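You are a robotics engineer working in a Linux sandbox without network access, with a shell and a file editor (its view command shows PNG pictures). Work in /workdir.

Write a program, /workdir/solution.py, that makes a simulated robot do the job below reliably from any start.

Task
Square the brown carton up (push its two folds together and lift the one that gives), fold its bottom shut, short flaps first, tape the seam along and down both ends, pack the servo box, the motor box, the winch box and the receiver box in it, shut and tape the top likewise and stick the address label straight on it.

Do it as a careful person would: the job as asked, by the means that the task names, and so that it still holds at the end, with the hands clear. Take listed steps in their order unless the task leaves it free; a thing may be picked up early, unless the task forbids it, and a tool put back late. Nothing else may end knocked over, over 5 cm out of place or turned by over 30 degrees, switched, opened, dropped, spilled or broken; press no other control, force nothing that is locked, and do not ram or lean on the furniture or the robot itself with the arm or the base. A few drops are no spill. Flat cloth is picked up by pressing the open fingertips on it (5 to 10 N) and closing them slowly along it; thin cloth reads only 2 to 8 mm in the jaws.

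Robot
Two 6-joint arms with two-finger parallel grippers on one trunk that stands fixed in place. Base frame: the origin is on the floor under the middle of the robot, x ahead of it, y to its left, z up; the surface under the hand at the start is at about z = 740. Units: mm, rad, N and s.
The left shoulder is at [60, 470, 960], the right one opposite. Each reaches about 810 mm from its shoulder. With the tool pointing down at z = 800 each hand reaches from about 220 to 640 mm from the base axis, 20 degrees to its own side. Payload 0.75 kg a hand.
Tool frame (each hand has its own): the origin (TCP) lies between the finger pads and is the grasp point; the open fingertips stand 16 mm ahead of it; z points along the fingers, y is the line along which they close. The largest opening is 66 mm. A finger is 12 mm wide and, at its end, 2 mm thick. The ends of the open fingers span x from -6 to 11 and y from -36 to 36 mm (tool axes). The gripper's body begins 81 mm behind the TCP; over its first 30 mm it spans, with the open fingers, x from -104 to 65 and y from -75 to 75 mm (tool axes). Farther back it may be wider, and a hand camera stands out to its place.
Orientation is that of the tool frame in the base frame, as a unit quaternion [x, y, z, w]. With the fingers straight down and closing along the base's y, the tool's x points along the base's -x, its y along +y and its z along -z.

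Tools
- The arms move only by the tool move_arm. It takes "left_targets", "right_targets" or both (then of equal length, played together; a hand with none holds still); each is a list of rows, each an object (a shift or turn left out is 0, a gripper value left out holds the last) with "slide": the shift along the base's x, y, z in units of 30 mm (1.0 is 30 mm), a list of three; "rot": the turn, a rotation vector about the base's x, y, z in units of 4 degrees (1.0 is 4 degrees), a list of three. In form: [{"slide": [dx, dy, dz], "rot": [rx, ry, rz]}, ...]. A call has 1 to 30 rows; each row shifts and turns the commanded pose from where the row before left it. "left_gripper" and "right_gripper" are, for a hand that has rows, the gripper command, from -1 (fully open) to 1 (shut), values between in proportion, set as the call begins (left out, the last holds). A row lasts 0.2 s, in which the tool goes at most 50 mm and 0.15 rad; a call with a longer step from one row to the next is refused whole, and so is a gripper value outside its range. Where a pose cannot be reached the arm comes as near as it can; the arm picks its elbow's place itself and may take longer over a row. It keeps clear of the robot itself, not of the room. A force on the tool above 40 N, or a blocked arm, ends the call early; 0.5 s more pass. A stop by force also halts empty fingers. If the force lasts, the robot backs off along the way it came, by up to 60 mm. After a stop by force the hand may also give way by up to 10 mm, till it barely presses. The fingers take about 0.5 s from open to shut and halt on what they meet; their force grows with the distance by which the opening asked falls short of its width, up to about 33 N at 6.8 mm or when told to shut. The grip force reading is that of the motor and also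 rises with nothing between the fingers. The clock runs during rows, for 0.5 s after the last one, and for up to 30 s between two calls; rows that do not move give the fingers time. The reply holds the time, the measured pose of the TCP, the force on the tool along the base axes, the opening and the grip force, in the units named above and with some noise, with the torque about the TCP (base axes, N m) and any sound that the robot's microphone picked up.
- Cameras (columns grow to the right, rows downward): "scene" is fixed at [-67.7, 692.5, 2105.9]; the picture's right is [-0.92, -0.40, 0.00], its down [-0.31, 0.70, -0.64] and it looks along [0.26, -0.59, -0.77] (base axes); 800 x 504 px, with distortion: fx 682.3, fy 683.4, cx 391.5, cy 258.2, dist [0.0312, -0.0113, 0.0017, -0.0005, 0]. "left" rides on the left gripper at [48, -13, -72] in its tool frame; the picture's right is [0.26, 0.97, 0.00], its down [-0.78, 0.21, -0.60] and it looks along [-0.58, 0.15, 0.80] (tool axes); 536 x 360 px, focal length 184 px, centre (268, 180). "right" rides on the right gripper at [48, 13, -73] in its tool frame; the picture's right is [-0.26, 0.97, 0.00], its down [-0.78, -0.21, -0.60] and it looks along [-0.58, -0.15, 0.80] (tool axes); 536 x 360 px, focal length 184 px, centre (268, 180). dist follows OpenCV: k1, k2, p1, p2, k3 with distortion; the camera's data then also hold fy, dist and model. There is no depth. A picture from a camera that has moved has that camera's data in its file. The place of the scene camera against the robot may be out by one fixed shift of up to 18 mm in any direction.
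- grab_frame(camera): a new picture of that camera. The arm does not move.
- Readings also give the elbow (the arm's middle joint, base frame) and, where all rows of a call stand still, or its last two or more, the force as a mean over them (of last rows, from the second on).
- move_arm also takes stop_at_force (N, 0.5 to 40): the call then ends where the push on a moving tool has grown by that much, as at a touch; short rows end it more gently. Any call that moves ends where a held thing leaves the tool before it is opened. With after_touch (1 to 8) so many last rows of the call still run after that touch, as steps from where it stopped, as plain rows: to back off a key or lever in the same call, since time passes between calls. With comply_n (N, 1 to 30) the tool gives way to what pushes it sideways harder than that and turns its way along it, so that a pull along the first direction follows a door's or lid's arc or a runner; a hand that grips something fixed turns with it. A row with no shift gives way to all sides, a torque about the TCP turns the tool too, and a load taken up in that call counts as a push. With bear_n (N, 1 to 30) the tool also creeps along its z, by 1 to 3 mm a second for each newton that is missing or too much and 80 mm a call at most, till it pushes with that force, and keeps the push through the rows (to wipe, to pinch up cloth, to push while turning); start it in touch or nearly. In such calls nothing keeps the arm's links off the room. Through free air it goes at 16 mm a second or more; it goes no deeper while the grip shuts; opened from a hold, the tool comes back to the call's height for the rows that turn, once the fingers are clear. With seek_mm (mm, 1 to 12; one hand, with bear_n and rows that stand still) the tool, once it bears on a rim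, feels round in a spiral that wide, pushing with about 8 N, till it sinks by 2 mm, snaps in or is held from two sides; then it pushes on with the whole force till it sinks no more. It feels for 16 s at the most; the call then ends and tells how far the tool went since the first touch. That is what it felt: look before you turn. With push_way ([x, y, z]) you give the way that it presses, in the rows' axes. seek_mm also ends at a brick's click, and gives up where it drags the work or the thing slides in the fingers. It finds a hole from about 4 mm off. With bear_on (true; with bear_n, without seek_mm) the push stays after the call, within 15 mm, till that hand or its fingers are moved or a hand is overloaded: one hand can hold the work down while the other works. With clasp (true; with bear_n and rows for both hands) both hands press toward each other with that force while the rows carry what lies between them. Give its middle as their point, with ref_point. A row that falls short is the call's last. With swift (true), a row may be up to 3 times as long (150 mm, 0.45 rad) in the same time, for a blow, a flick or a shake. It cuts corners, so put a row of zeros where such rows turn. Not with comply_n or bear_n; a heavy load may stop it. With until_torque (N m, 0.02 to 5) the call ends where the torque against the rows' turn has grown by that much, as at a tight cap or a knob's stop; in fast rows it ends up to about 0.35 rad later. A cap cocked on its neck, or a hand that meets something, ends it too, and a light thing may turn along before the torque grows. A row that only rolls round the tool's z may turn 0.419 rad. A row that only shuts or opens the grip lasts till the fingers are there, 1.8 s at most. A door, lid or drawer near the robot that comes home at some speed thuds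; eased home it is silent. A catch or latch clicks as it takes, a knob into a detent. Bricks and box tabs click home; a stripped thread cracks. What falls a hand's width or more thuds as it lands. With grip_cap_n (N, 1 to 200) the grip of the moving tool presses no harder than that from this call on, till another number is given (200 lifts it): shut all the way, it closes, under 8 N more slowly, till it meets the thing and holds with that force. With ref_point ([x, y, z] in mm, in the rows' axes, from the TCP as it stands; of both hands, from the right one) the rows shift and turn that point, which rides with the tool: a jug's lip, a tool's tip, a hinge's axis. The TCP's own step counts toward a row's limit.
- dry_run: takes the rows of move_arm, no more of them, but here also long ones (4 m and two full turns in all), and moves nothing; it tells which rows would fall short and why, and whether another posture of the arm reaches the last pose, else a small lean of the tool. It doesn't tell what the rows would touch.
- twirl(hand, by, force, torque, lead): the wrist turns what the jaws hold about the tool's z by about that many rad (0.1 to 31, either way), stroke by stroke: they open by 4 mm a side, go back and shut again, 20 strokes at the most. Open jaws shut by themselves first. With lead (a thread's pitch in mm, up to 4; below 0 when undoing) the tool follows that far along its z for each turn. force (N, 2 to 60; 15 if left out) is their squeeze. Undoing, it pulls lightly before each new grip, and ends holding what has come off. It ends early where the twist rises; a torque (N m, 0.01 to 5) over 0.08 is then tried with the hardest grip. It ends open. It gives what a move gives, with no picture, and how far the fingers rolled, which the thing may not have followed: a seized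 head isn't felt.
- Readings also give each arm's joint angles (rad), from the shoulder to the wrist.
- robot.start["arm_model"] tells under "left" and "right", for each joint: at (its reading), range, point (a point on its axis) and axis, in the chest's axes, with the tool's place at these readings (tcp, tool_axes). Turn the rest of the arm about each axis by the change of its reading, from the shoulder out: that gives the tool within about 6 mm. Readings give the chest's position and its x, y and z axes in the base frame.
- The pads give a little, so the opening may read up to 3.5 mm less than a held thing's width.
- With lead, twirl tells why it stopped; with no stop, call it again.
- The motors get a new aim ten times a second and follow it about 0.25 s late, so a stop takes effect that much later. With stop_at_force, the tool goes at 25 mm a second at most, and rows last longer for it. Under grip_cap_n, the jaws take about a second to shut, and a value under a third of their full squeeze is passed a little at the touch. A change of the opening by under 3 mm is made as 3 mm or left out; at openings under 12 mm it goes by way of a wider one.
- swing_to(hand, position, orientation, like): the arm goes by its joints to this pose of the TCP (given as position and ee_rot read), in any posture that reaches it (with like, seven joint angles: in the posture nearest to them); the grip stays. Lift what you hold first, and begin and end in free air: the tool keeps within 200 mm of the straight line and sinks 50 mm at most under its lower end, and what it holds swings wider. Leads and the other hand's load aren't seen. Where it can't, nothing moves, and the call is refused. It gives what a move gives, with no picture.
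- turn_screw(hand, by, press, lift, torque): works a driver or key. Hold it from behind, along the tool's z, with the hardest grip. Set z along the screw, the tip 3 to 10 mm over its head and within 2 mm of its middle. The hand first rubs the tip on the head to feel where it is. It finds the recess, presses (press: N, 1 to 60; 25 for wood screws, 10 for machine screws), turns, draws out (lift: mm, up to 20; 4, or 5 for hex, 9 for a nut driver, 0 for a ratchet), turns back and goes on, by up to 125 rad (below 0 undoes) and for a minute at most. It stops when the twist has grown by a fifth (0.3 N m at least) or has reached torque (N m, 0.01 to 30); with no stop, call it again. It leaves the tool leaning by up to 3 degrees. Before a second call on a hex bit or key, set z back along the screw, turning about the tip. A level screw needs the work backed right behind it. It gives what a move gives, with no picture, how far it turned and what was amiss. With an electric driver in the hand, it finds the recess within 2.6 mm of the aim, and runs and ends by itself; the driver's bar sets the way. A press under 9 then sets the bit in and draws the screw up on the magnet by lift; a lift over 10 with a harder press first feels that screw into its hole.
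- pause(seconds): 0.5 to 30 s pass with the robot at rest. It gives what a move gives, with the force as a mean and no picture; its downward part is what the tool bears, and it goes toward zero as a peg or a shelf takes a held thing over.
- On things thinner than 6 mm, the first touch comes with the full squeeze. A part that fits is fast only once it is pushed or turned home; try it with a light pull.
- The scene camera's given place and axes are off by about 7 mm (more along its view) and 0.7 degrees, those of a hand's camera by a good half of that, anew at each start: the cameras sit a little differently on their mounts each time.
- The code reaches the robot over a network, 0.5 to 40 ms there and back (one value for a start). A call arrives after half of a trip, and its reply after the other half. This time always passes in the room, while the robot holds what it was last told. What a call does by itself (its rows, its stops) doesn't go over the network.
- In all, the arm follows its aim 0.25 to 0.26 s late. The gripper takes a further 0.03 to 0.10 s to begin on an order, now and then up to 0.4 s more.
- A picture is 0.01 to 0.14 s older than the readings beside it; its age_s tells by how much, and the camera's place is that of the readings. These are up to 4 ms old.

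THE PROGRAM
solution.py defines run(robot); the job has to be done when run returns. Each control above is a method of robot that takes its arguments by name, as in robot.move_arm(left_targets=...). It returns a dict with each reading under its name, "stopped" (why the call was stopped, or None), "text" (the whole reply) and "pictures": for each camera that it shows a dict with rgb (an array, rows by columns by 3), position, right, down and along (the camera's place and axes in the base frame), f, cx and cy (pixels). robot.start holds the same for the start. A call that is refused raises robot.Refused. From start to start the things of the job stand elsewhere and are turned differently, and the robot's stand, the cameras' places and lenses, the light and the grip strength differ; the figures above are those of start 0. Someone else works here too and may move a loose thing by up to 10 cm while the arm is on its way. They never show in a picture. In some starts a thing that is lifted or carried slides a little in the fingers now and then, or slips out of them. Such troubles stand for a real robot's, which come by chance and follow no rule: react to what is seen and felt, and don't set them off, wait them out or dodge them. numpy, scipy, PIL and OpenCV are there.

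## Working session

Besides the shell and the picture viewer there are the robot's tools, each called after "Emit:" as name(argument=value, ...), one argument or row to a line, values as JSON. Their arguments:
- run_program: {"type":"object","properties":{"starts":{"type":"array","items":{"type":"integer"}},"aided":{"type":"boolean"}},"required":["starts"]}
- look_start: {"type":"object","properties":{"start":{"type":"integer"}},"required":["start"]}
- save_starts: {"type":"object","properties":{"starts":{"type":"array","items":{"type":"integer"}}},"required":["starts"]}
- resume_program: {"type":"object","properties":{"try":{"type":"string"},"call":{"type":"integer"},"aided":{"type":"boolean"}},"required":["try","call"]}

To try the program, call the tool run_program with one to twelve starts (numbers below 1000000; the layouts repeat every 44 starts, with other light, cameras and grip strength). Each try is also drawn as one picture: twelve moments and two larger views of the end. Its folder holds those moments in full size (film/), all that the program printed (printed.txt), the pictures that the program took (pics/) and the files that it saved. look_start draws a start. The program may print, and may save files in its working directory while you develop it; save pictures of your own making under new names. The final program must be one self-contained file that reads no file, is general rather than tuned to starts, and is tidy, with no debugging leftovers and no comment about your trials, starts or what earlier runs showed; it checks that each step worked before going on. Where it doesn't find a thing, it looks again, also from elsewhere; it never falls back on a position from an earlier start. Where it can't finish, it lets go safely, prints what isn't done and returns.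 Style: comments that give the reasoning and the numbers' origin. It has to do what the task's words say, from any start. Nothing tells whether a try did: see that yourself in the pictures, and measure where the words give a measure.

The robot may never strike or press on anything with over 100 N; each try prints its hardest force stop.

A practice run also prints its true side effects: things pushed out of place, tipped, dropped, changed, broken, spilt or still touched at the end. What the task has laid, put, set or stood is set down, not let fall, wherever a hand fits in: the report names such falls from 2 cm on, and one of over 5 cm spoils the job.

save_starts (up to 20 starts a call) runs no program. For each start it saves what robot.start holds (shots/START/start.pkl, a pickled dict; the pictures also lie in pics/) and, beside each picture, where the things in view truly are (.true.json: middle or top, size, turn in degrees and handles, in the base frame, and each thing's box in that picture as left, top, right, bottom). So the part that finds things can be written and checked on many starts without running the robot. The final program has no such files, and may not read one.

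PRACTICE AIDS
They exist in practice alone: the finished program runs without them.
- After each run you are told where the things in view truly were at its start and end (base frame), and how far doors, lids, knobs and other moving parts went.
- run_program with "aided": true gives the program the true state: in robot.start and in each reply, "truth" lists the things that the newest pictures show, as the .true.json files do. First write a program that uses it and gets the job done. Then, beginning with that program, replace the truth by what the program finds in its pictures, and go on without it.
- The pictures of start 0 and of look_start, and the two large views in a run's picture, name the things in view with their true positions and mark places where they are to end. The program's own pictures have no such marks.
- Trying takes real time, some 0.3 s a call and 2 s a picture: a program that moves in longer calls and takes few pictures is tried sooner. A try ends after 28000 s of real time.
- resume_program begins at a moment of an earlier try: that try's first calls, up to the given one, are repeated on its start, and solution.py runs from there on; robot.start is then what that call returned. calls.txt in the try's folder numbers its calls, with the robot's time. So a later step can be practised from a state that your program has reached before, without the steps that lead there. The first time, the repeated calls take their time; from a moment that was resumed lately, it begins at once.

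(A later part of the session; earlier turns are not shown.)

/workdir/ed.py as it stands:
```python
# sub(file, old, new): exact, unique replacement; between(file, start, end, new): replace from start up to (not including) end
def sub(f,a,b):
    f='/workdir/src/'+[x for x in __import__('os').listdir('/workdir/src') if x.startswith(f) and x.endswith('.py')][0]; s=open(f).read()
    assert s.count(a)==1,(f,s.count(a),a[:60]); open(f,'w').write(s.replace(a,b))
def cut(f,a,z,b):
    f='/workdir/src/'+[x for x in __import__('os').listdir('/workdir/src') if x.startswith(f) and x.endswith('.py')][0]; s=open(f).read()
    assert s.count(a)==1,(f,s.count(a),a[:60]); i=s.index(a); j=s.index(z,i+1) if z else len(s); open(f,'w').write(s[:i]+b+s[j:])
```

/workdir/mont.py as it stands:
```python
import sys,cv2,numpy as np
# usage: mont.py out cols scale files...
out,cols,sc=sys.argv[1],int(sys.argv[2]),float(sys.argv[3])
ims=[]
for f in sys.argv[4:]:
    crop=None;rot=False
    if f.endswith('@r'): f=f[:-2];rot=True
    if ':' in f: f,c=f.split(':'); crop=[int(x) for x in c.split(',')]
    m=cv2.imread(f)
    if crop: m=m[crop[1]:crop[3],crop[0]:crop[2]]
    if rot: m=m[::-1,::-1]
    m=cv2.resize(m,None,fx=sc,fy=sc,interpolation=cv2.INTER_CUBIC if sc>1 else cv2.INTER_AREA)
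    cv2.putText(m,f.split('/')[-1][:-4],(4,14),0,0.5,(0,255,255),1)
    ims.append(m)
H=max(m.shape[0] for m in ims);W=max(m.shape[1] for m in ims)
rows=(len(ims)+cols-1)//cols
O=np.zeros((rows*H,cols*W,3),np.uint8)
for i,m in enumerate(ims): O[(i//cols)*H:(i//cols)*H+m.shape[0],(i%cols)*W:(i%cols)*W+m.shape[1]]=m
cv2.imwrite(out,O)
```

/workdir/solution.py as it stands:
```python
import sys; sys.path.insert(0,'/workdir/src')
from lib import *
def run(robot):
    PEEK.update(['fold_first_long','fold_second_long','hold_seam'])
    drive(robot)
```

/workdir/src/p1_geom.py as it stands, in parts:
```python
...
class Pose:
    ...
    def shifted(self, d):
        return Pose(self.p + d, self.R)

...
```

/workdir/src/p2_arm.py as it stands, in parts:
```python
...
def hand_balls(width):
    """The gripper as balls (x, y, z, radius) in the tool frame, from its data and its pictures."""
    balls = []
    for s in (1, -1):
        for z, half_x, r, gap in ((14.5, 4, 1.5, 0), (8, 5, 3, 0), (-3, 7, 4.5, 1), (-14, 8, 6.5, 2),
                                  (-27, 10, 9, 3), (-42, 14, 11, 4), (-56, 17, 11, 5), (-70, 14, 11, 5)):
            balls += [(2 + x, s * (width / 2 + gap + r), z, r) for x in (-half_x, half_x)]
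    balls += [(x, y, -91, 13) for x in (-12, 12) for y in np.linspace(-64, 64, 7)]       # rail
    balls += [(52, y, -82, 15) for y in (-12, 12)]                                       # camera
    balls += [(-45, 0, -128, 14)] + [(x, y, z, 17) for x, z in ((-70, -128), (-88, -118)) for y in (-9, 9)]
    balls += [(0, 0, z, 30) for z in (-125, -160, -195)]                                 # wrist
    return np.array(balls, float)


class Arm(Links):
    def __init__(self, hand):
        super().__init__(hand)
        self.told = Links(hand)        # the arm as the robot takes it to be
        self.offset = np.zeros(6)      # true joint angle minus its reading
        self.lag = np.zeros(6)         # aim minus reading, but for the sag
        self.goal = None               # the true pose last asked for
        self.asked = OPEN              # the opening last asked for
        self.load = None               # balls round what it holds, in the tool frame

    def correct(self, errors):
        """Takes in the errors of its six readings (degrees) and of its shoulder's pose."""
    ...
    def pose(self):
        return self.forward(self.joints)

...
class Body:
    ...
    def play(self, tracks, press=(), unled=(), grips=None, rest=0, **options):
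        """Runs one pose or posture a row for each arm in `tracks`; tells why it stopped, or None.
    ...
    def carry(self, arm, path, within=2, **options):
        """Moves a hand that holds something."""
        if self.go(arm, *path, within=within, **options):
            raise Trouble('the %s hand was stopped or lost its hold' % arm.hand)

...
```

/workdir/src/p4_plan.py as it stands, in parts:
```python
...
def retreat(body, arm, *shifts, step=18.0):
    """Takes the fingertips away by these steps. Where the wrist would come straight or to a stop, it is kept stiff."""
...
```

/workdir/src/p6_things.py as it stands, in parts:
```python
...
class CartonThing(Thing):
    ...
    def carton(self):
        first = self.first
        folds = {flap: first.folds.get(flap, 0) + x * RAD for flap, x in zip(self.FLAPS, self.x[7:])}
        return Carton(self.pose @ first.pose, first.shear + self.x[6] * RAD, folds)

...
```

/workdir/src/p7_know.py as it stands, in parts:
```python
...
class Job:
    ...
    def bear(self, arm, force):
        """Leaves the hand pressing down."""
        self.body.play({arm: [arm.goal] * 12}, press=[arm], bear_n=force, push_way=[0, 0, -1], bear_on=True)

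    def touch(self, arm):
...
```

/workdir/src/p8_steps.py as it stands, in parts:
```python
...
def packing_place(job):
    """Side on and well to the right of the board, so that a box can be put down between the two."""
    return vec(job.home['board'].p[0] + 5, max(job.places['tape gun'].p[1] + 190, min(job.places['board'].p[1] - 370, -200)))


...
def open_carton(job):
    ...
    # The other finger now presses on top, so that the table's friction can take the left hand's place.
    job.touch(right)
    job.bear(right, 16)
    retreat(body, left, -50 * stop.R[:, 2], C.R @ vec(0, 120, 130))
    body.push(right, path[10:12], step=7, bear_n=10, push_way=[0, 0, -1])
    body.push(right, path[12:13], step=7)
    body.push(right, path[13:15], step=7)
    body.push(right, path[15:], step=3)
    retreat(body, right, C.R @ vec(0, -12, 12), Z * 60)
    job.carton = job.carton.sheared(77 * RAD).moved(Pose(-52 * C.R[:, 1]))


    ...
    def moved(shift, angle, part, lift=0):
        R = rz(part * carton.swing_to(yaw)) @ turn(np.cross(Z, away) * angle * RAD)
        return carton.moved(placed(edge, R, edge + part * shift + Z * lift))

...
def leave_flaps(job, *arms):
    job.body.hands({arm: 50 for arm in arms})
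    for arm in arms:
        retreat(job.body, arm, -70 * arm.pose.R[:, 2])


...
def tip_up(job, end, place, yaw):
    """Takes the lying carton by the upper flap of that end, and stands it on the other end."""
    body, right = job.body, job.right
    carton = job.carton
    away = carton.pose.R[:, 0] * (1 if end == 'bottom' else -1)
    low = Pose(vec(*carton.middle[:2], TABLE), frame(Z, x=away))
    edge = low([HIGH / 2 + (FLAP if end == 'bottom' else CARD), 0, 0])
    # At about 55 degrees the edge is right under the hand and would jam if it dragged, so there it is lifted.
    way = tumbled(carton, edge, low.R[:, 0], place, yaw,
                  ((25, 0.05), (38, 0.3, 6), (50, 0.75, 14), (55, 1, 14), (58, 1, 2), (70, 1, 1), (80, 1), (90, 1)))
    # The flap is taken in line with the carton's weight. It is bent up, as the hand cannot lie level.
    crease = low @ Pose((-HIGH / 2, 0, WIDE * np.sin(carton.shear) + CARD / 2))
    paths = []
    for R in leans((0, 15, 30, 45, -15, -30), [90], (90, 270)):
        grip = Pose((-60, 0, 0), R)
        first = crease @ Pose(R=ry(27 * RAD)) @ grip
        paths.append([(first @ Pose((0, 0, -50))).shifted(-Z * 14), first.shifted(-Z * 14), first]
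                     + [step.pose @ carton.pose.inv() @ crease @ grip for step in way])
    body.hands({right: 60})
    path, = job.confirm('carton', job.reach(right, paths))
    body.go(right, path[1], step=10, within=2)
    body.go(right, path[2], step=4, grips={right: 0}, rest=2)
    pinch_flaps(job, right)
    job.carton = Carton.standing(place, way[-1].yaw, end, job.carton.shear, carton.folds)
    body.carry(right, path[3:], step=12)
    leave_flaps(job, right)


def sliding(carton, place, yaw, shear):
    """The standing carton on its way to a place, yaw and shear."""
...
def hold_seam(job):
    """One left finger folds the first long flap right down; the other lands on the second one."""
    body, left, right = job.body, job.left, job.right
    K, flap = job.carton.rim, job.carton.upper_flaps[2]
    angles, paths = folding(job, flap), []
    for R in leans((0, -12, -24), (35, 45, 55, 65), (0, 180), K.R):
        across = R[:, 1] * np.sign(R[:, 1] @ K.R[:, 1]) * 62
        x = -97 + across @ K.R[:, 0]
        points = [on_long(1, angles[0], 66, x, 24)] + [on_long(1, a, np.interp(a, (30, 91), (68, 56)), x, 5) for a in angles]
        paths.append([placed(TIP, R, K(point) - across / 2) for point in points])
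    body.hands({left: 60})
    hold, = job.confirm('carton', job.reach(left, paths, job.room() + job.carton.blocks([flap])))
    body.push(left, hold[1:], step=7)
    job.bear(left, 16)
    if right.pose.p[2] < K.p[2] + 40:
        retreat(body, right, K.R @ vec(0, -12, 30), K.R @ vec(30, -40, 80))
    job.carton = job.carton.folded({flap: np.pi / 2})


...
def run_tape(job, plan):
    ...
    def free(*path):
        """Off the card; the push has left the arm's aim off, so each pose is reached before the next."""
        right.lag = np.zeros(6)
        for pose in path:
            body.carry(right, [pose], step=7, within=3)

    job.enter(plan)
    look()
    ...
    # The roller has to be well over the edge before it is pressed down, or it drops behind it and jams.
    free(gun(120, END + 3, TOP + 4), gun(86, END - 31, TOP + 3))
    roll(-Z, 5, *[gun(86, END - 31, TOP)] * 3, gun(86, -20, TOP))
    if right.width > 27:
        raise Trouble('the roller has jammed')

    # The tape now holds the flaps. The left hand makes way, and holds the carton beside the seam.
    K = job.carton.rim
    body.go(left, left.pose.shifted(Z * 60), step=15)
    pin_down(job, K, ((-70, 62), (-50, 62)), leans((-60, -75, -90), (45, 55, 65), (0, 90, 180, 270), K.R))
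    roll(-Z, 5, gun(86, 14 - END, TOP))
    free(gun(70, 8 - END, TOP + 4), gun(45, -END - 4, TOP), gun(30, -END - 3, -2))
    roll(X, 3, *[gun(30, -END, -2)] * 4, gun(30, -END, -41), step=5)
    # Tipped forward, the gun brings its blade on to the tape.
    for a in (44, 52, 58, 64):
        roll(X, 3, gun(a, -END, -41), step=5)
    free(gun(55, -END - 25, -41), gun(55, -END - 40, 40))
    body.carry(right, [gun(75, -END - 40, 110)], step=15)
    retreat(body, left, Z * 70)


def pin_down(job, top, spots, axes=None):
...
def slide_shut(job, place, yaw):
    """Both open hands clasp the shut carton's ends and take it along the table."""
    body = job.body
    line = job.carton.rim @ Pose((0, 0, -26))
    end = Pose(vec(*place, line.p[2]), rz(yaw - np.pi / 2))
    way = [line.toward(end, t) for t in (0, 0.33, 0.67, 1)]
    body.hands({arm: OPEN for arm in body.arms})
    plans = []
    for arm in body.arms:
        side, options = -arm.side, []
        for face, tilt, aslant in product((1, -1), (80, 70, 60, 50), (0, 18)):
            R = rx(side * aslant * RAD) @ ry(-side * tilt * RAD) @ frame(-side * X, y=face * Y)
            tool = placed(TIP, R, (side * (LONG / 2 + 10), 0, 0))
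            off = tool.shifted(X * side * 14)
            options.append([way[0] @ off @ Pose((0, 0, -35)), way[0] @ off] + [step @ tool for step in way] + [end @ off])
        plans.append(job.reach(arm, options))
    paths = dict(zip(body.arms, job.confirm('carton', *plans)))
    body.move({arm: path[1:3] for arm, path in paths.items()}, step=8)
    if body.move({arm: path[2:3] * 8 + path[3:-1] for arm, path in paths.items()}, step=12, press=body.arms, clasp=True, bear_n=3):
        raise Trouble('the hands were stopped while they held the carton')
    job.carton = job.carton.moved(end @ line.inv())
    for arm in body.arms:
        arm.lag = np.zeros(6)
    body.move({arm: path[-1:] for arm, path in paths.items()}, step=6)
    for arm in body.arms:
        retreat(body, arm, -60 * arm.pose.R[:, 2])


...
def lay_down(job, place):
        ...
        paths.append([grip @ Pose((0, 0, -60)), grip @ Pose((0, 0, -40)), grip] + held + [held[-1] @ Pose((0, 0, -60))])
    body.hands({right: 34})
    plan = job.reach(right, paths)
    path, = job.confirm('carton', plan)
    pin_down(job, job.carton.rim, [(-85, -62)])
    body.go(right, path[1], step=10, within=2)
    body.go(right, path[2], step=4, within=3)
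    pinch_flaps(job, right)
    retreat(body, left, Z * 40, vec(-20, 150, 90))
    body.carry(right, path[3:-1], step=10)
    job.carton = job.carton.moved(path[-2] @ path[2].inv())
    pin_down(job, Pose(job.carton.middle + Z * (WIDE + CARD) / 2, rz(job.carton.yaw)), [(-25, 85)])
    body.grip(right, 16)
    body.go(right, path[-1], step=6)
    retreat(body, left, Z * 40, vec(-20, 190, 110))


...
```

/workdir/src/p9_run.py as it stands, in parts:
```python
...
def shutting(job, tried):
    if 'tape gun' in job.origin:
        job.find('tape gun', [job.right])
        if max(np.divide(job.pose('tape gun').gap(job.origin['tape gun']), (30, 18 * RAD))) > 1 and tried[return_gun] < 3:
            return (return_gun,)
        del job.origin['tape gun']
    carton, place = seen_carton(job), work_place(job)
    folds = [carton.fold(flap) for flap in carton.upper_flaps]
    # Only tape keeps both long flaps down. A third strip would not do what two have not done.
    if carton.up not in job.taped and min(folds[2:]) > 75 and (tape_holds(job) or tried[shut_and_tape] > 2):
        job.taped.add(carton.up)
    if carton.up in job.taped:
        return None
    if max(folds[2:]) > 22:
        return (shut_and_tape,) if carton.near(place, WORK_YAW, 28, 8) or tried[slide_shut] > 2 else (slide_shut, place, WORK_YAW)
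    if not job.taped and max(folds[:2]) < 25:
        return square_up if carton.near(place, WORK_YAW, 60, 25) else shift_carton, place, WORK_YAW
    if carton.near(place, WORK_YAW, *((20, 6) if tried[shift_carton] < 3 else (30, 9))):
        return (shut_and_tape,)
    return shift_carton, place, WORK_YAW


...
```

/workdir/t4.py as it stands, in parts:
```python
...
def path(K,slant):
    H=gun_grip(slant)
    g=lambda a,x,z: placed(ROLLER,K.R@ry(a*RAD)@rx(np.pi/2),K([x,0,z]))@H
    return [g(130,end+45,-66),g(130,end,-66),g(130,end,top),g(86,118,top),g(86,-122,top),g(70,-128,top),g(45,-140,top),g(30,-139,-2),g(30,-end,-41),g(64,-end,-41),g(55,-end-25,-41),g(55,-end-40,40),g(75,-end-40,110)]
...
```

```bash
cd /workdir; cat src/p5_eye.py
```

```text
# ---------------------------------------------------------------- seeing

# Colours as red, green and blue, where the grey table has 1 in each.
PAINTS = {'table': (1, 1, 1), 'card': (1.22, 0.98, 0.69), 'wood': (1.4, 1.18, 0.88), 'dark': (0.3, 0.3, 0.3),
          'white': (1.6, 1.6, 1.6), 'orange': (1.05, 0.66, 0.26), 'red': (1.2, 0.42, 0.38), 'blue': (0.5, 0.72, 1.1),
          'green': (0.5, 0.85, 0.52), 'yellow': (1.45, 1.22, 0.3)}
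PAINT = {name: k for k, name in enumerate(PAINTS)}
# Brightness and two colour differences. Shadows on grey change the first alone.
CHANNELS = np.array([[1 / 3, 1 / 3, 1 / 3], [1, -1, 0], [0, 1, -1]])
LOOKS = np.array(list(PAINTS.values())) @ CHANNELS.T


def tint(looks):
    """The colour differences for a brightness of 1; in the dark, where they are mostly grain, they are damped."""
    return looks[..., 1:] / (looks[..., :1] + 0.05)


def slope(profile):
    return (profile[:, 3:-1] - profile[:, 1:-3] + (profile[:, 4:] - profile[:, :-4]) / 2) / 1.5


def part_of(change, expected):
    return (change @ expected[..., None])[..., 0] / ((expected ** 2).sum(1, keepdims=True) + 0.01)


class Unknown:
    """Numbers that the pictures are to tell; each begins at 0 and may be off by about its spread."""

    def __init__(self, spread):
        self.spread = np.array(spread, float)
        self.x = np.zeros(len(self.spread))

    def varied(self, function):
        """What the function gives with each free number raised by a little, in turn."""
        found = []
        for k in np.flatnonzero(self.spread):
            self.x[k] += LITTLE
            found.append(function())
            self.x[k] -= LITTLE
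        return found


LITTLE = 0.01


class Solid:
    """A convex body of one colour."""

    def __init__(self, corners, paint):
        self.corners, self.paint = np.array(corners, float), PAINT[paint]
        planes = ConvexHull(self.corners).equations
        self.planes = planes[np.unique(planes.round(3) + 0.0, axis=0, return_index=True)[1]]
        on = np.abs(self.corners @ self.planes[:, :3].T + self.planes[:, 3]) < 0.02
        self.edges = np.array([self.corners[[i, j]] for i in range(len(on)) for j in range(i) if (on[i] & on[j]).sum() > 1])


def cuboid(low, high, paint):
    return Solid(list(product(*zip(low, high))), paint)


class Thing(Unknown):
    """Solids that move as one, about a first guess of their pose."""

    def __init__(self, solids, guess, spread=(0,) * 6):
        super().__init__(spread)
        self.solids, self.guess = solids, guess

    @property
    def pose(self):
        return Pose(self.guess.p + self.x[:3], turn(self.x[3:6] * RAD) @ self.guess.R)

    def poses(self):
        return [self.pose] * len(self.solids)

    def moved(self, motion):
        thing = copy(self)
        thing.guess, thing.x = motion @ self.pose, np.r_[[0.0] * 6, self.x[6:]]
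        return thing


def stacked(things):
    """Axes and places of all the things' solids."""
    poses = [pose for thing in things for pose in thing.poses()]
    return np.array([pose.R for pose in poses]), np.array([pose.p for pose in poses])


class View:
    """A picture without distortion or colour cast. `camera` gives its pose from the `unknowns`."""

    def __init__(self, picture, grey, camera, unknowns=()):
        rgb = np.asarray(picture['rgb'], np.float32)
        self.f, self.centre = picture['f'], vec(picture['cx'], picture['cy'])
        if picture.get('dist') is not None:
            ideal, real = ([[self.f, 0, self.centre[0]], [0, fy, self.centre[1]], [0, 0, 1]] for fy in (self.f, picture['fy']))
            rgb = cv2.undistort(rgb, np.array(real), np.array(picture['dist'], float), None, np.array(ideal))
        self.image = (rgb / grey @ CHANNELS.T).astype(np.float32)
        self.camera, self.unknowns = camera, list(unknowns)
        self.clear = np.zeros(rgb.shape[:2], np.float32)      # 0 where the robot is in the way
        self.clear[3:-3, 3:-3] = 1

    def frozen(self):
        """The same view with the camera taken as known."""
        view, camera = copy(self), self.camera()
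        view.camera, view.unknowns = lambda: camera, []
        return view

    def pixels(self, points, camera=None):
        local = (camera or self.camera()).local(points)
        return self.f * local[..., :2] / np.maximum(local[..., 2:], 1) + self.centre

    def blank(self, image, points, camera, grow=0):
        """Sets all within the outline round these points to 0."""
        outline = cv2.convexHull(np.clip(self.pixels(points, camera), -5000, 5000).round().astype(np.int32))
        cv2.fillConvexPoly(image, outline, 0)
        cv2.polylines(image, [outline], True, 0, 2 * grow + 1)

    def hide_balls(self, balls):
        camera = self.camera()
        ring = np.array([rz(a)[0] for a in np.arange(8) * np.pi / 4]) * 1.1
        for *middle, radius in balls[camera.local(balls[:, :3])[:, 2] > balls[:, 3]]:
            self.blank(self.clear, middle + ring @ frame(middle - camera.p, x=camera.R[:, 0]).T * (radius + 3), camera)

    def likeness(self, paint):
        """How much each pixel has this colour, from 0 to 1. Glare makes colours paler."""
        image = cv2.blur(self.image, (3, 3))
        seen, own = tint(image), (LOOKS[paint, 1:] / LOOKS[paint, 0]).astype(np.float32)
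        if not own.any():
            return np.clip(image[..., 0] / LOOKS[paint, 0], 0, 1) ** 2 * (np.abs(seen).sum(-1) < 0.25)
        strength = np.linalg.norm(own)
        nearest = np.clip(seen @ own / strength ** 2, 0.75, 1.25)[..., None] * own
        return np.exp(-((seen - nearest) ** 2).sum(-1) / (0.02 + 0.22 * strength) ** 2)

    def cast(self, things, pixels):
        """Depth, solid (or -1) and face normal of what shows at these pixels."""
        camera = self.camera()
        rays = np.column_stack([(pixels - self.centre) / self.f, np.ones(len(pixels))]) @ np.linalg.inv(camera.R)
        depth, which, normal = np.full(len(rays), np.inf), np.full(len(rays), -1), np.zeros((len(rays), 3))
        solids = [pair for thing in things for pair in zip(thing.solids, thing.poses())]
        for k, (solid, pose) in enumerate(solids):
            normals = solid.planes[:, :3] @ pose.R.T
            slope = normals @ rays.T + 1e-12
            t = -(solid.planes[:, 3] + normals @ (camera.p - pose.p))[:, None] / slope
            entries = np.where(slope < 0, t, -np.inf)
            entry = entries.max(0)
            hit = (entry > 0) & (entry < depth) & (entry < np.where(slope > 0, t, np.inf).min(0))
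            depth[hit], which[hit], normal[hit] = entry[hit], k, normals[entries[:, hit].argmax(0)]
        return depth, which, normal


def sampled(image, pixels):
    """The image between its pixels; 0 outside."""
    flat = np.clip(pixels.reshape(-1, 2), -9, 2000).astype(np.float32)
    flat = np.resize(flat, (len(flat) // 1000 + 1, 1000, 2))
    values = cv2.remap(image, flat, None, cv2.INTER_LINEAR).reshape(-1, *image.shape[2:])
    return values[:pixels[..., 0].size].reshape(pixels.shape[:-1] + image.shape[2:])


class Edges:
    """Points on those edges of the things that should show in a view, and how the picture changes across them."""

    def __init__(self, view, things, sought, reach):
        self.view, camera = view, view.camera()
        solids = [solid for thing in things for solid in thing.solids]
        self.owner = np.array([k for k, thing in enumerate(things) for _ in thing.solids])
        R, p = stacked(things)
        index = np.concatenate([[k] * len(s.edges) for k, s in enumerate(solids) if things[self.owner[k]] in sought])
        ends = np.concatenate([s.edges for k, s in enumerate(solids) if things[self.owner[k]] in sought])
        # A point for every 6 pixels of an edge, but no nearer together than 4 mm.
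        world = ends @ R[index].transpose(0, 2, 1) + p[index, None]
        apart_px = np.linalg.norm(np.diff(view.pixels(world), axis=1)[:, 0], axis=1)
        counts = np.minimum(apart_px / 6, np.linalg.norm(ends[:, 1] - ends[:, 0], axis=1) / 4).round().astype(int)
        edge = np.repeat(np.arange(len(ends)), counts)
        part = (np.arange(len(edge)) - np.repeat(np.cumsum(counts) - counts, counts) + 0.5) / counts[edge]
        self.solid, self.local = index[edge], ends[edge, 0] + part[:, None] * (ends[edge, 1] - ends[edge, 0])
        points = self.points(R, p)
        self.at, self.depth = view.pixels(points), camera.local(points)[:, 2]
        along = view.pixels(points + 0.01 * (world[edge, 1] - world[edge, 0])) - self.at
        # A step across is a pixel, or up to three where a thing is so near that a pixel is under 1.4 mm.
        self.across = along[:, ::-1] * (1, -1) / (np.linalg.norm(along, axis=1, keepdims=True) + 1e-9)
        self.across *= np.clip(1.4 * view.f / np.maximum(self.depth, 20), 1, 3)[:, None]
        self.keep((self.depth > 20) & (sampled(view.clear, self.at) > 0.99))

        # What lies on either side tells whether an edge shows, and as a change of colour or of shade alone.
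        here, a, b = (view.cast(things, self.at + side * self.across) for side in (0, -1.2, 1.2))
        paints = np.array([solid.paint for solid in solids] + [PAINT['table']])
        self.sides = np.stack([LOOKS[paints[a[1]]], LOOKS[paints[b[1]]]], axis=1)
        self.plain = paints[a[1]] == paints[b[1]]
        stepped = np.abs(np.minimum(a[0], 5000) - np.minimum(b[0], 5000)) > 15 + 0.05 * self.depth
        creased = (a[1] >= 0) & (b[1] >= 0) & (((a[2] * b[2]).sum(1) < 0.7) | stepped)
        self.keep((here[0] > self.depth - 2) & (~self.plain | creased & (reach < 8)))

        self.step = np.linalg.norm(self.across, axis=1)
        self.grain = view.f / self.depth / self.step      # steps to a millimetre
        self.offsets = np.arange(-reach, reach + 1.0)
        line = self.at[:, None] + np.arange(-reach - 2, reach + 3)[:, None] * self.across[:, None]
        beside = self.across[:, None, ::-1] * (1.5, -1.5)
        profile = sum(sampled(view.image, line + k * beside) for k in (-1, 0, 1)) / 3
        light = np.clip((profile[:, 4:, 0] + profile[:, :-4, 0]) / 2, 0.35, 1.0)
        change = np.diff(self.sides, axis=1)[:, 0]
        change[np.abs(change[:, 1:]).sum(1) > 0.3, 0] = 0
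        # The plain change places an edge best; that of the tint also shows where one side lies in shadow.
        coloured = np.maximum(part_of(slope(profile), change) / light,
                              0.8 * part_of(slope(tint(profile)), np.diff(tint(self.sides), axis=1)[:, 0]))
        self.strength = np.where(self.plain[:, None], np.abs(slope(profile)[..., 0]) * 2 / light, coloured)
        clear = sampled(view.clear, line)
        self.strength *= (clear[:, 4:] > 0.99) & (clear[:, :-4] > 0.99)

    def keep(self, wanted):
        for name in ('solid', 'local', 'at', 'depth', 'across', 'sides', 'plain'):
            if hasattr(self, name):
                setattr(self, name, getattr(self, name)[wanted])

    def points(self, R, p):
        return (R[self.solid] @ self.local[..., None])[..., 0] + p[self.solid]

    def place(self, R, p, camera):
        """How many steps across each point has moved since the picture was read."""
        return ((self.view.pixels(self.points(R, p), camera) - self.at) * self.across).sum(1) / self.step ** 2

    def match(self, place, width):
        """How far each point is from the likeliest edge within about `width` steps, and how distinct that edge is."""
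        before, peak, after = self.strength[:, :-2], self.strength[:, 1:-1], self.strength[:, 2:]
        miss = self.offsets[1:-1] + 0.5 * (before - after) / np.minimum(before + after - 2 * peak, -1e-6) - place[:, None]
        distinct = np.clip((peak - 0.12) / 0.35, 0, 1) * (peak >= before) * (peak > after)
        trust = distinct / (1 + (miss / width) ** 2) ** 2
        best = np.arange(len(miss)), (trust * np.sqrt(np.clip(peak, 0, 1))).argmax(1)
        return np.where(trust[best] > 0, miss[best], 0), trust[best]


class Match(namedtuple('Match', 'shown part doubt support')):
    """How many points of a thing's colour edges should show, what part of them does, by about how many mm
    (a degree counts as one) its pose may be off, and by how many points all its edges speak for it."""

    @property
    def score(self):
        return self.part * self.shown / (self.shown + 10)

    @property
    def sure(self):
        return self.part > 0.75 and self.shown > 20 and self.doubt < 4

    @property
    def refuted(self):
        return self.shown > 25 and self.part < 0.6


def fit(views, things, sought, widths=(8, 4, 2, 1.2)):
    """Moves the sought things and the views' unknowns till the edges match, looking ever less far for them."""
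    unknowns = list({id(u): u for u in [*sought, *(u for view in views for u in view.unknowns)]}.values())
    free = [(u, k) for u in unknowns for k in np.flatnonzero(u.spread)]
    columns = {id(u): [j for j, (owner, _) in enumerate(free) if owner is u] for u in unknowns}
    prior = np.array([u.spread[k] ** -2 for u, k in free])
    for width in widths:
        edges = [Edges(view, things, sought, int(2 * width + 2)) for view in views]
        for _ in range(4):
            normal, pull = np.diag(prior), -prior * [u.x[k] for u, k in free]
            R, p = stacked(things)
            moved = [pair for thing in sought for pair in thing.varied(lambda: stacked(things))]
            for edge in edges:
                view, camera = edge.view, edge.view.camera()
                place = edge.place(R, p, camera)
                miss, trust = edge.match(place, width)
                cameras = [c for u in view.unknowns for c in u.varied(view.camera)]
                own = [j for u in [*sought, *view.unknowns] for j in columns[id(u)]]
                varied = [edge.place(*pair, camera) for pair in moved] + [edge.place(R, p, c) for c in cameras]
                J = (np.reshape(varied, (len(own), len(place))) - place) / LITTLE
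                # Neighbouring points err alike, and the shapes are true to about a millimetre.
                weight = trust * np.where(edge.plain, 0.3, 1) / (0.5 + width + (1.5 * edge.grain) ** 2) / 2
                normal[np.ix_(own, own)] += J * weight @ J.T
                pull[own] += J @ (weight * miss)
            for (u, k), step in zip(free, np.linalg.solve(normal, pull)):
                u.x[k] += step
    R, p = stacked(things)
    tally = np.zeros((len(things), 3))
    for edge in edges:
        found = edge.match(edge.place(R, p, edge.view.camera()), 1.5 + edge.grain[:, None])[1] > 0.25
        # An edge of shade alone often fails to show, so its absence counts less.
        support = np.where(found, 1, np.where(edge.plain, -1, -1.5))
        np.add.at(tally, edge.owner[edge.solid], np.column_stack([~edge.plain, found & ~edge.plain, support]))
    variance = np.diag(np.linalg.inv(normal))
    return [Match(shown, found / max(shown, 1), np.sqrt(sum(variance[j] for j in columns[id(thing)] if free[j][1] < 6)), support)
            for thing in sought for shown, found, support in [tally[things.index(thing)]]]


def search(views, others, thing, shifts, turns):
    """Tries the thing at all these shifts and turns about the upright. Gives it where its colour shows best,
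    for each turn, the best first."""
    parts = [(solid, pose) for solid, pose in zip(thing.solids, thing.poses()) if solid.paint != PAINT['dark']]
    paints = {solid.paint for solid, _ in parts}
    rng = np.random.default_rng(0)
    inside = np.vstack([pose(rng.dirichlet([0.15] * len(solid.corners), 100 // len(parts)) @ solid.corners) for solid, pose in parts])
    middle = inside.mean(0)
    # The colour has to end where the thing does.
    rim = inside[ConvexHull(inside[:, :2]).vertices]
    outside = np.vstack([rim, (rim + np.roll(rim, 1, 0)) / 2])
    outside += 22 * (outside - middle) * (1, 1, 0) / np.linalg.norm((outside - middle)[:, :2], axis=1, keepdims=True)
    points = (np.vstack([inside, outside]) - middle).astype(np.float32)
    weights = np.r_[[1 / len(inside)] * len(inside), [-0.4 / len(outside)] * len(outside)]
    scores = np.zeros((len(turns), len(shifts)))
    for view in views:
        camera = view.camera()
        like = np.max([view.likeness(paint) for paint in paints], axis=0)
        pro, contra = view.clear.copy(), view.clear.copy()
        for other in others:
            for solid, pose in zip(other.solids, other.poses()):
                corners = pose(solid.corners)
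                if camera.local(corners)[:, 2].min() > 20:
                    if any(np.abs(LOOKS[solid.paint, 1:] - LOOKS[paint, 1:]).sum() < 0.15 for paint in paints):
                        view.blank(pro, corners, camera)
                    if np.linalg.norm(corners - camera.p, axis=1).min() < np.linalg.norm(middle - camera.p) - 40:
                        view.blank(contra, corners, camera)
        evidence = cv2.blur((like * pro - 0.5 * (1 - like) * contra).astype(np.float32), (3, 3))
        places = camera.local(middle + shifts).astype(np.float32)[:, None]
        for k, angle in enumerate(turns):
            local = places + points @ (rz(angle).T @ camera.R).astype(np.float32)
            scores[k] += sampled(evidence, view.f * local[..., :2] / np.maximum(local[..., 2:], 1) + view.centre.astype(np.float32)) @ weights
    return [thing.moved(placed(middle, rz(turns[k]), middle + shifts[scores[k].argmax()])) for k in np.argsort(-scores.max(1))]


def likeliest(views, others, candidates, widths=(8, 4, 2, 1.2), enough=0.9):
    """Fits the candidates in turn till one matches well; gives the best match, and its thing."""
    fits = []
    for thing in candidates:
        fits.append((fit(views, others + [thing], [thing], widths)[0], thing))
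        if fits[-1][0].score > enough:
            break
    return max(fits, key=lambda found: found[0].support)


def patch(x, y, step):
    """Shifts along the table, up to x and y either way."""
    return np.array([(u, v, 0) for u in np.arange(-(x // step), x // step + 1) for v in np.arange(-(y // step), y // step + 1)]) * step
```

```bash
cd /workdir; for s in 0 9 11 17; do python lg.py 096/$s -a | awk '/square_up/{f=1} /fold_shorts/{if(f) {print; exit}} f' | grep -v peek | cut -c1-150; done
```

```text
123 square_up [352,-274]; 123 draw_square [352,-274]
 133 slr 463/90%/1.3 b[349,-274,876] y55 W72 bb-8 | err[-2,-1,-1] y1 W-0
 144 slr 275/95%/1.6 b[346,-270,876] y53 W90 lb-19 bb-6 rb38 | err[-1,0,-1] y1 W-0
144 crease_short
     left room 7 (-62, 55, 180) slack 13 q5 0.5
 151 slr 230/97%/1.6 b[345,-271,876] y53 W90 lb-19 bb-7 rb39 | err[-1,1,-1] y0 W0
 159 slr 270/90%/1.6 b[337,-289,876] y64 W80 lb21 bb-6 rb18 | err[0,-1,-1] y0 W-0
159 square_up [352,-274]; 159 draw_square [352,-274]
     left room 15 (-53, 45, 78) slack 7 q5 0.9
 166 slr 344/89%/1.4 b[337,-288,876] y64 W80 lb22 bb-7 rb18 | err[-1,-1,-1] y0 W-0
 180 slr 271/74%/1.8! b[345,-282,876] y55 W85 lb-23 bb-11 rb41 | err[-1,-1,1] y-1 W1
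 180 hunt slr 272/75%/1.5! b[344,-282,876] y55 W84 lb-22 bb-11 rb41 | err[-1,-1,1] y0 W1 2s
 180 slr 266/77%/1.7 b[344,-281,876] y56 W83 lb-21 bb-10 rb40 | err[-1,0,1] y0 W-0
180 crease_short
     left room 8 (-59, 55, 180) slack 6 q5 0.5
 187 slr 249/88%/1.6 b[342,-280,876] y56 W83 lb-22 bb-9 rb40 | err[-2,1,1] y0 W0
 195 slr 266/92%/1.6 b[335,-293,876] y61 W81 lb26 bb-6 rb19 | err[-2,0,-1] y1 W-1
195 shift_carton [352,-274]
 201 slr 242/92%/1.6 b[335,-293,876] y61 W81 lb26 bb-6 rb19 | err[-1,0,-1] y1 W-1
 210 slr 230/96%/1.8 b[352,-271,876] y49 W81 lb26 bb-6 rb17 | err[-2,0,-1] y1 W-1
210 fold_shorts
144 square_up [397,-160]; 144 draw_square [397,-160]
 154 slr 361/86%/1.3 b[403,-166,876] y54 W69 | err[-1,-2,-1] y0 W1
 164 slr 290/93%/1.5 b[395,-157,876] y52 W90 lb-15 rb38 | err[-1,-2,-1] y0 W1
164 crease_short
 171 slr 265/94%/1.3 b[394,-157,876] y52 W90 lb-15 rb39 | err[-2,-1,-1] y0 W1
 179 slr 304/94%/1.3 b[384,-168,876] y61 W82 lb24 bb-5 rb18 | err[-1,-2,-1] y1 W0
179 square_up [397,-160]; 179 draw_square [397,-160]
 185 slr 431/93%/1.1 b[385,-168,876] y62 W82 lb24 bb-5 rb18 | err[-1,-1,-1] y1 W-0
 201 slr 334/81%/1.3 b[395,-166,876] y51 W85 lb-19 bb-7 rb47 | err[-2,-1,1] y1 W0 bt=15
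201 crease_short
 207 slr 314/91%/1.3 b[395,-166,876] y51 W85 lb-21 rb46 | err[-2,-1,1] y0 W1 bt=15
 215 slr 301/97%/1.5 b[390,-173,876] y53 W84 lb29 bb-4 rb22 | err[-1,-1,-1] y1 W0
215 fold_shorts
221 square_up [437,-140]; 221 draw_square [437,-140]
     right room 15 (-168, 4, 154) slack 8 q5 2.0
 230 slr 445/93%/1.2 b[440,-147,876] y54 W75 | err[-1,0,-1] y0 W0
 241 slr 260/92%/1.4 b[434,-137,876] y53 W89 lb-23 rb40 | err[0,0,-1] y0 W-0
241 crease_short
 248 slr 243/94%/1.5 b[433,-137,876] y54 W89 lb-23 rb39 | err[0,1,-1] y0 W-0
 256 slr 277/91%/1.4 b[432,-142,876] y56 W87 lb51 rb20 | err[0,0,-1] y0 W0 lb=39
256 fold_shorts
132 square_up [441,-205]; 132 draw_square [441,-205]
 140 slr 450/93%/1.2 b[441,-204,876] y56 W76 bb-5 | err[2,0,-1] y0 W-0
 150 slr 317/92%/1.7 b[436,-204,876] y51 W90 lb-22 bb-6 rb37 | err[1,0,-1] y0 W0
150 crease_short
 157 slr 330/93%/1.4 b[434,-203,876] y52 W90 lb-22 bb-5 rb37 | err[-1,1,-2] y0 W0
 165 slr 350/91%/1.4 b[434,-204,876] y53 W89 lb47 bb-5 rb18 | err[-2,1,-1] y0 W0 lb=38
165 fold_shorts
```

```bash
cd /workdir; cat > /tmp/e.py <<'EOF'
from ed import *
sub('p2', "    balls += [(-45, 0, -128, 14)] + [(x, y, z, 17) for x, z in ((-70, -128), (-88, -118)) for y in (-9, 9)]\n",
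 "    balls += [(x, y, z, r) for x, z, r in ((-45, -128, 14), (-70, -128, 17), (-88, -118, 17), (-95, -107, 11))\n              for y in (r - 25, 25 - r)]                                                 # its stalk\n")
sub('p2', "        self.load = None               # balls round what it holds, in the tool frame\n",
 "        self.load = None               # balls round what it holds, in the tool frame\n        self.bearing = False           # whether it was left pressing down\n")
sub('p7', """        self.body.play({arm: [arm.goal] * 12}, press=[arm], bear_n=force, push_way=[0, 0, -1], bear_on=True)
""", """        arm.bearing = True
        self.body.play({arm: [arm.goal] * 12}, press=[arm], bear_n=force, push_way=[0, 0, -1], bear_on=True)

    def lift_off(self, arm, aside=0):
        \"\"\"Bearing down leaves the soft arm's aim up to 6 cm low, so the hand has to be seen to rise before it goes on.\"\"\"
        arm.bearing = False
        self.body.go(arm, arm.pose.shifted(Z * 35 + aside), step=12, within=6)
""")
sub('p8', "    retreat(body, right, C.R @ vec(0, -12, 12), Z * 60)\n", "    job.lift_off(right, C.R @ vec(0, -14, -20))\n    retreat(body, right, Z * 60)\n")
sub('p8', """    if right.pose.p[2] < K.p[2] + 40:
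        retreat(body, right, K.R @ vec(0, -12, 30), K.R @ vec(30, -40, 80))
""", """    if right.bearing:
        job.lift_off(right, K.R[:, 1] * -14)
        retreat(body, right, K.R @ vec(30, -40, 80))
""")
sub('p8', "    body.go(left, left.pose.shifted(Z * 60), step=15)\n", "    job.lift_off(left)\n")
sub('p8', "    body.carry(right, [gun(75, -END - 40, 110)], step=15)\n    retreat(body, left, Z * 70)\n", "    body.carry(right, [gun(75, -END - 40, 110)], step=15)\n    job.lift_off(left)\n    retreat(body, left, Z * 35)\n")
sub('p8', """    retreat(body, left, Z * 40, vec(-20, 150, 90))
    body.carry(right, path[3:-1], step=10)
    job.carton = job.carton.moved(path[-2] @ path[2].inv())
""", """    job.lift_off(left)
    retreat(body, left, vec(-20, 150, 90))
    job.carton = job.carton.moved(path[-2] @ path[2].inv())
    body.carry(right, path[3:-1], within=None, step=10)
""")
sub('p8', "    retreat(body, left, Z * 40, vec(-20, 190, 110))\n", "    job.lift_off(left)\n    retreat(body, left, vec(-20, 190, 110))\n")
sub('p8', "    body.carry(right, path[3:], step=12)\n    leave_flaps(job, right)\n\n\ndef sliding", "    body.carry(right, path[3:], within=None, step=12)\n    leave_flaps(job, right)\n\n\ndef sliding")
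sub('p8', """        right.lag = np.zeros(6)
        body.go(right, right.pose.shifted(Z * 30), spot.shifted(Z * 25), spot, step=8, within=2)
        job.bear(right, 8)
    retreat(body, right, Z * 120)
""", """        job.lift_off(right)
        body.go(right, spot.shifted(Z * 25), spot, step=8, within=2)
        job.bear(right, 8)
    job.lift_off(right)
    retreat(body, right, Z * 90)
""")
sub('p8', "max(job.places['tape gun'].p[1] + 190, min(job.places['board'].p[1] - 370, -200))", "max(job.places['tape gun'].p[1] + 205, min(job.places['board'].p[1] - 420, -255))")
sub('p9', "    arm.lag = np.zeros(6)\n    if name and", "    if arm.bearing:\n        job.lift_off(arm)\n    arm.lag = np.zeros(6)\n    if name and")
sub('p9', "    if not job.taped and max(folds[:2]) < 25:", "    if not job.taped and (max(folds[:2]) < 15 or carton.shear < 76 * RAD):")
EOF
python /tmp/e.py; python lg.py 096/11 780 1100 | grep -v peek | cut -c1-170 | head -70
```

```text
##### 096_start11
 805 slr 237/93%/1.5 l[498,-115,827] y0 W88 fb90 lb90 bb90 rb85 | err[3,5,-1] y1 W0 rt=11
805 tip_up top [437,-205]
== 823 stage 3
 825 servo sr 23/100%/4.4! [383,213,765] y3 | err[2,1,0] y0
828 pack_box servo box
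     left room -6 (-90, 45, 0) slack 132 q5 0.5
  !!838 pack_box: Trouble('the left hand has no room for its next step') line [766, 743]
Once more, as the left hand has no room for its next step.
840 put_back servo box
 843 servo slr 53/49%/4.3! [382,214,944] y3 held[3,0,3] | err[2,0,0] y-0
 858 hunt motor slr 59/86%/2.2 [383,118,769] y2 | err[1,2,0] y0 0s
858 pack_box servo box; 880 pack_box servo box
== 908 stage 4
911 pack_box motor box; 935 pack_box motor box
     right room 5 (174, 15, -180) slack 81 q5 1.7
 969 motor slr 29/100%/2.8 [385,-198,773] y-97 | err[1,2,6] y0
== 969 stage 5
971 pack_box winch box
 999 winch slr 44/59%/3.5! [376,-57,769] y0 | err[1,1,11] y1
 999 hunt winch slr 29/97%/3.0 [376,-58,758] y-1 | err[1,0,0] y0 0s
999 pack_box winch box
     right room 6 (-91, 24, 0) slack 20 q5 1.7
>>1012 stopped in row 2 (right hand): the force on the tool passed its limit at 46 N (the readings are L[-1,0,1] R[-11,-14,25]
  !!1013 pack_box: Trouble('the winch box is not in the jaws') line [764, 739]
Once more, as the winch box is not in the jaws.
1018 pack_box winch box
>>1028 stopped in row 2 (right hand): the force on the tool passed its limit at 52 N (the readings are L[-1,-1,0] R[-7,-10,1]
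  !!1029 pack_box: Trouble('the winch box is not in the jaws') line [764, 739]
Once more, as the winch box is not in the jaws.
1033 pack_box winch box
>>1041 stopped in row 6 (right hand): the force on the tool passed its limit at 43 N (the readings are L[0,1,0] R[3,5,3]
  !!1042 pack_box: Trouble('the winch box is not in the jaws') line [764, 739]
Once more, as the winch box is not in the jaws.
1046 pack_box winch box
>>1053 stopped in row 1 (right hand): the force on the tool passed its limit at 40 N (the readings are L[0,0,0] R[-6,-10,0]
  !!1054 pack_box: Trouble('the winch box is not in the jaws') line [764, 739]
Once more, as the winch box is not in the jaws.
1058 pack_box winch box
>>1069 stopped in row 2 (right hand): the force on the tool passed its limit at 47 N (the readings are L[1,-1,0] R[-8,-13,2]
  !!1070 pack_box: Trouble('the winch box is not in the jaws') line [764, 739]
Once more, as the winch box is not in the jaws.
1074 pack_box winch box
>>1082 stopped in row 2 (right hand): the force on the tool passed its limit at 43 N (the readings are L[0,0,0] R[-3,-6,0]
  !!1083 pack_box: Trouble('the winch box is not in the jaws') line [764, 739]
Once more, as the winch box is not in the jaws.
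FAILED Trouble('one of its steps fails again and again') 25 min cpu 91
```

```bash
cd /workdir; ls runs | tail -40; ls runs/088*/ runs/088*/pics | tail -40; tail -30 runs/088*/printed.txt | cut -c1-200
```

```text
083_start1
084_start1
085_start1
086_start1
087_start1
088_start1
089_start0
089_start10
089_start11
089_start18
089_start19
089_start2
089_start3
089_start4
089_start6
089_start7
089_start8
089_start9
090_start0
090_start1
090_start5
090_start9
091_start0
091_start1
091_start5
091_start9
092_start1
093_start0
093_start17
093_start5
093_start9
094_start5
095_start0
095_start17
095_start2
095_start9
096_start0
096_start11
096_start17
096_start9
793end.png
calls.txt
ck_802.pkl
film
film.png
fin.pkl
fin.png
pics
printed.txt
solution.py

runs/088_start1/pics:
822_scene.json
822_scene.png
830_scene.json
830_scene.png
833_scene.json
833_scene.png
839_scene.json
839_scene.png
850_scene.json
850_scene.png
852_scene.json
852_scene.png
854_scene.json
854_scene.png
862_scene.json
862_scene.png
869_scene.json
869_scene.png
871_scene.json
871_scene.png
872_scene.json
872_scene.png
873_right.json
873_right.png
874_left.json
874_left.png
878_right.json
878_right.png
   left room 10 (0, 65, -90) slack 158 q5 1.0
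744 taken [-106,234,54] [292,-249,8] 0.0 ('[-80,254,24]', 34, 39, [833.0, 900.0])
   left room 15 (-34, 58, -90) slack 87 q5 -0.7
752 above [-16,42,98] [292,-249,9] 0.0 ('[13,43,63]', 0, 44, [868.0, 944.0])
755 edge [-16,42,72] [292,-249,9] 0.0 ('[14,42,38]', 0, 43, [844.0, 918.0])
761 laid [-39,42,18] [293,-249,10] 0.4 ('[1,42,11]', 0, 0, [844.0, 864.0])
   right room 15 (70, 15, 180) slack 182 q5 0.9
772 pressed [-40,43,18] [42,51,1] 0.0 ('[1,43,11]', 0, 0, [844.0, 864.0])
774 opened [-42,43,16] [41,51,1] 12.9 ('[-2,44,8]', 0, 0, [844.0, 857.0])
776 out [-72,45,15] [41,51,1] 12.9 ('[-3,44,2]', 0, 0, [844.0, 845.0])
784 pressed [-168,143,142] [3,51,1] 12.9 ('[-2,46,2]', 0, 0, [844.0, 845.0])
791 pressed [-169,144,143] [-37,45,0] 12.9 ('[-3,47,2]', 0, 0, [844.0, 845.0])
793 end [-169,144,144] [-37,47,99] 12.9 ('[-3,47,2]', 0, 0, [844.0, 845.0])
  see C[336,-170,792] yaw 55 pitch -90 W92 ft=90 fb=90 lt=90 lb=90 bt=90 bb=90 rt=90 rb=90
   right room 15 (-128, 7, 167) slack 156 q5 1.4
== done: call 802 t=1121.5
```

```bash
cd /workdir; ls runs/088_start1/pics | grep png | tr '\n' ' '; ls runs/087_start1/pics | grep png | tail -20 | tr '\n' ' '; cat runs/088_start1/solution.py | head -80
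```

```text
822_scene.png 830_scene.png 833_scene.png 839_scene.png 850_scene.png 852_scene.png 854_scene.png 862_scene.png 869_scene.png 871_scene.png 872_scene.png 873_right.png 874_left.png 878_right.png 817_scene.png 818_left.png 824_scene.png 825_left.png 827_scene.png 828_left.png 831_scene.png 832_left.png 834_scene.png 835_left.png 837_scene.png 838_left.png 840_scene.png 841_left.png 843_scene.png 844_left.png import sys; sys.path.insert(0,'/workdir/src'); from lib import *
Job.see_carton=true_carton
def nt(job,tag):
    L,R=job.body.arms; K=job.carton.rim; n=job.body.robot.n
    shot(job,'scene','%d%s'%(n,tag)); t=FRESH.get('address label')
    print(n,tag,I(K.local(L.pose(TIP))),I(K.local(R.pose(TIP))),round(L.width,1),t and (I(K.local(t['centre'])),round(t['yaw']+90-K.yaw/RAD),t['tilt'],t['foot_top_z']))
Job.note=nt
def run(robot):
    job=restore(robot,'086',734); b=job.body; L,R=b.arms
    try:
        g=take_label(job); job.note('taken'); stick_label(job,g); job.note('end'); job.see_carton()
        look(job,R,job.carton.rim([0,42,0]),200,[(50,30),(70,30)]); shot(job,'right','fin'); save(job,'done')
    except Trouble as e: print('TROUBLE',e)
```

```bash
cd /workdir; P=runs/087_start1/pics; python mont.py v/a.png 3 0.9 $P/818_left.png $P/828_left.png $P/835_left.png $P/841_left.png $P/844_left.png runs/088_start1/pics/878_right.png
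```

```text
(no output)
```

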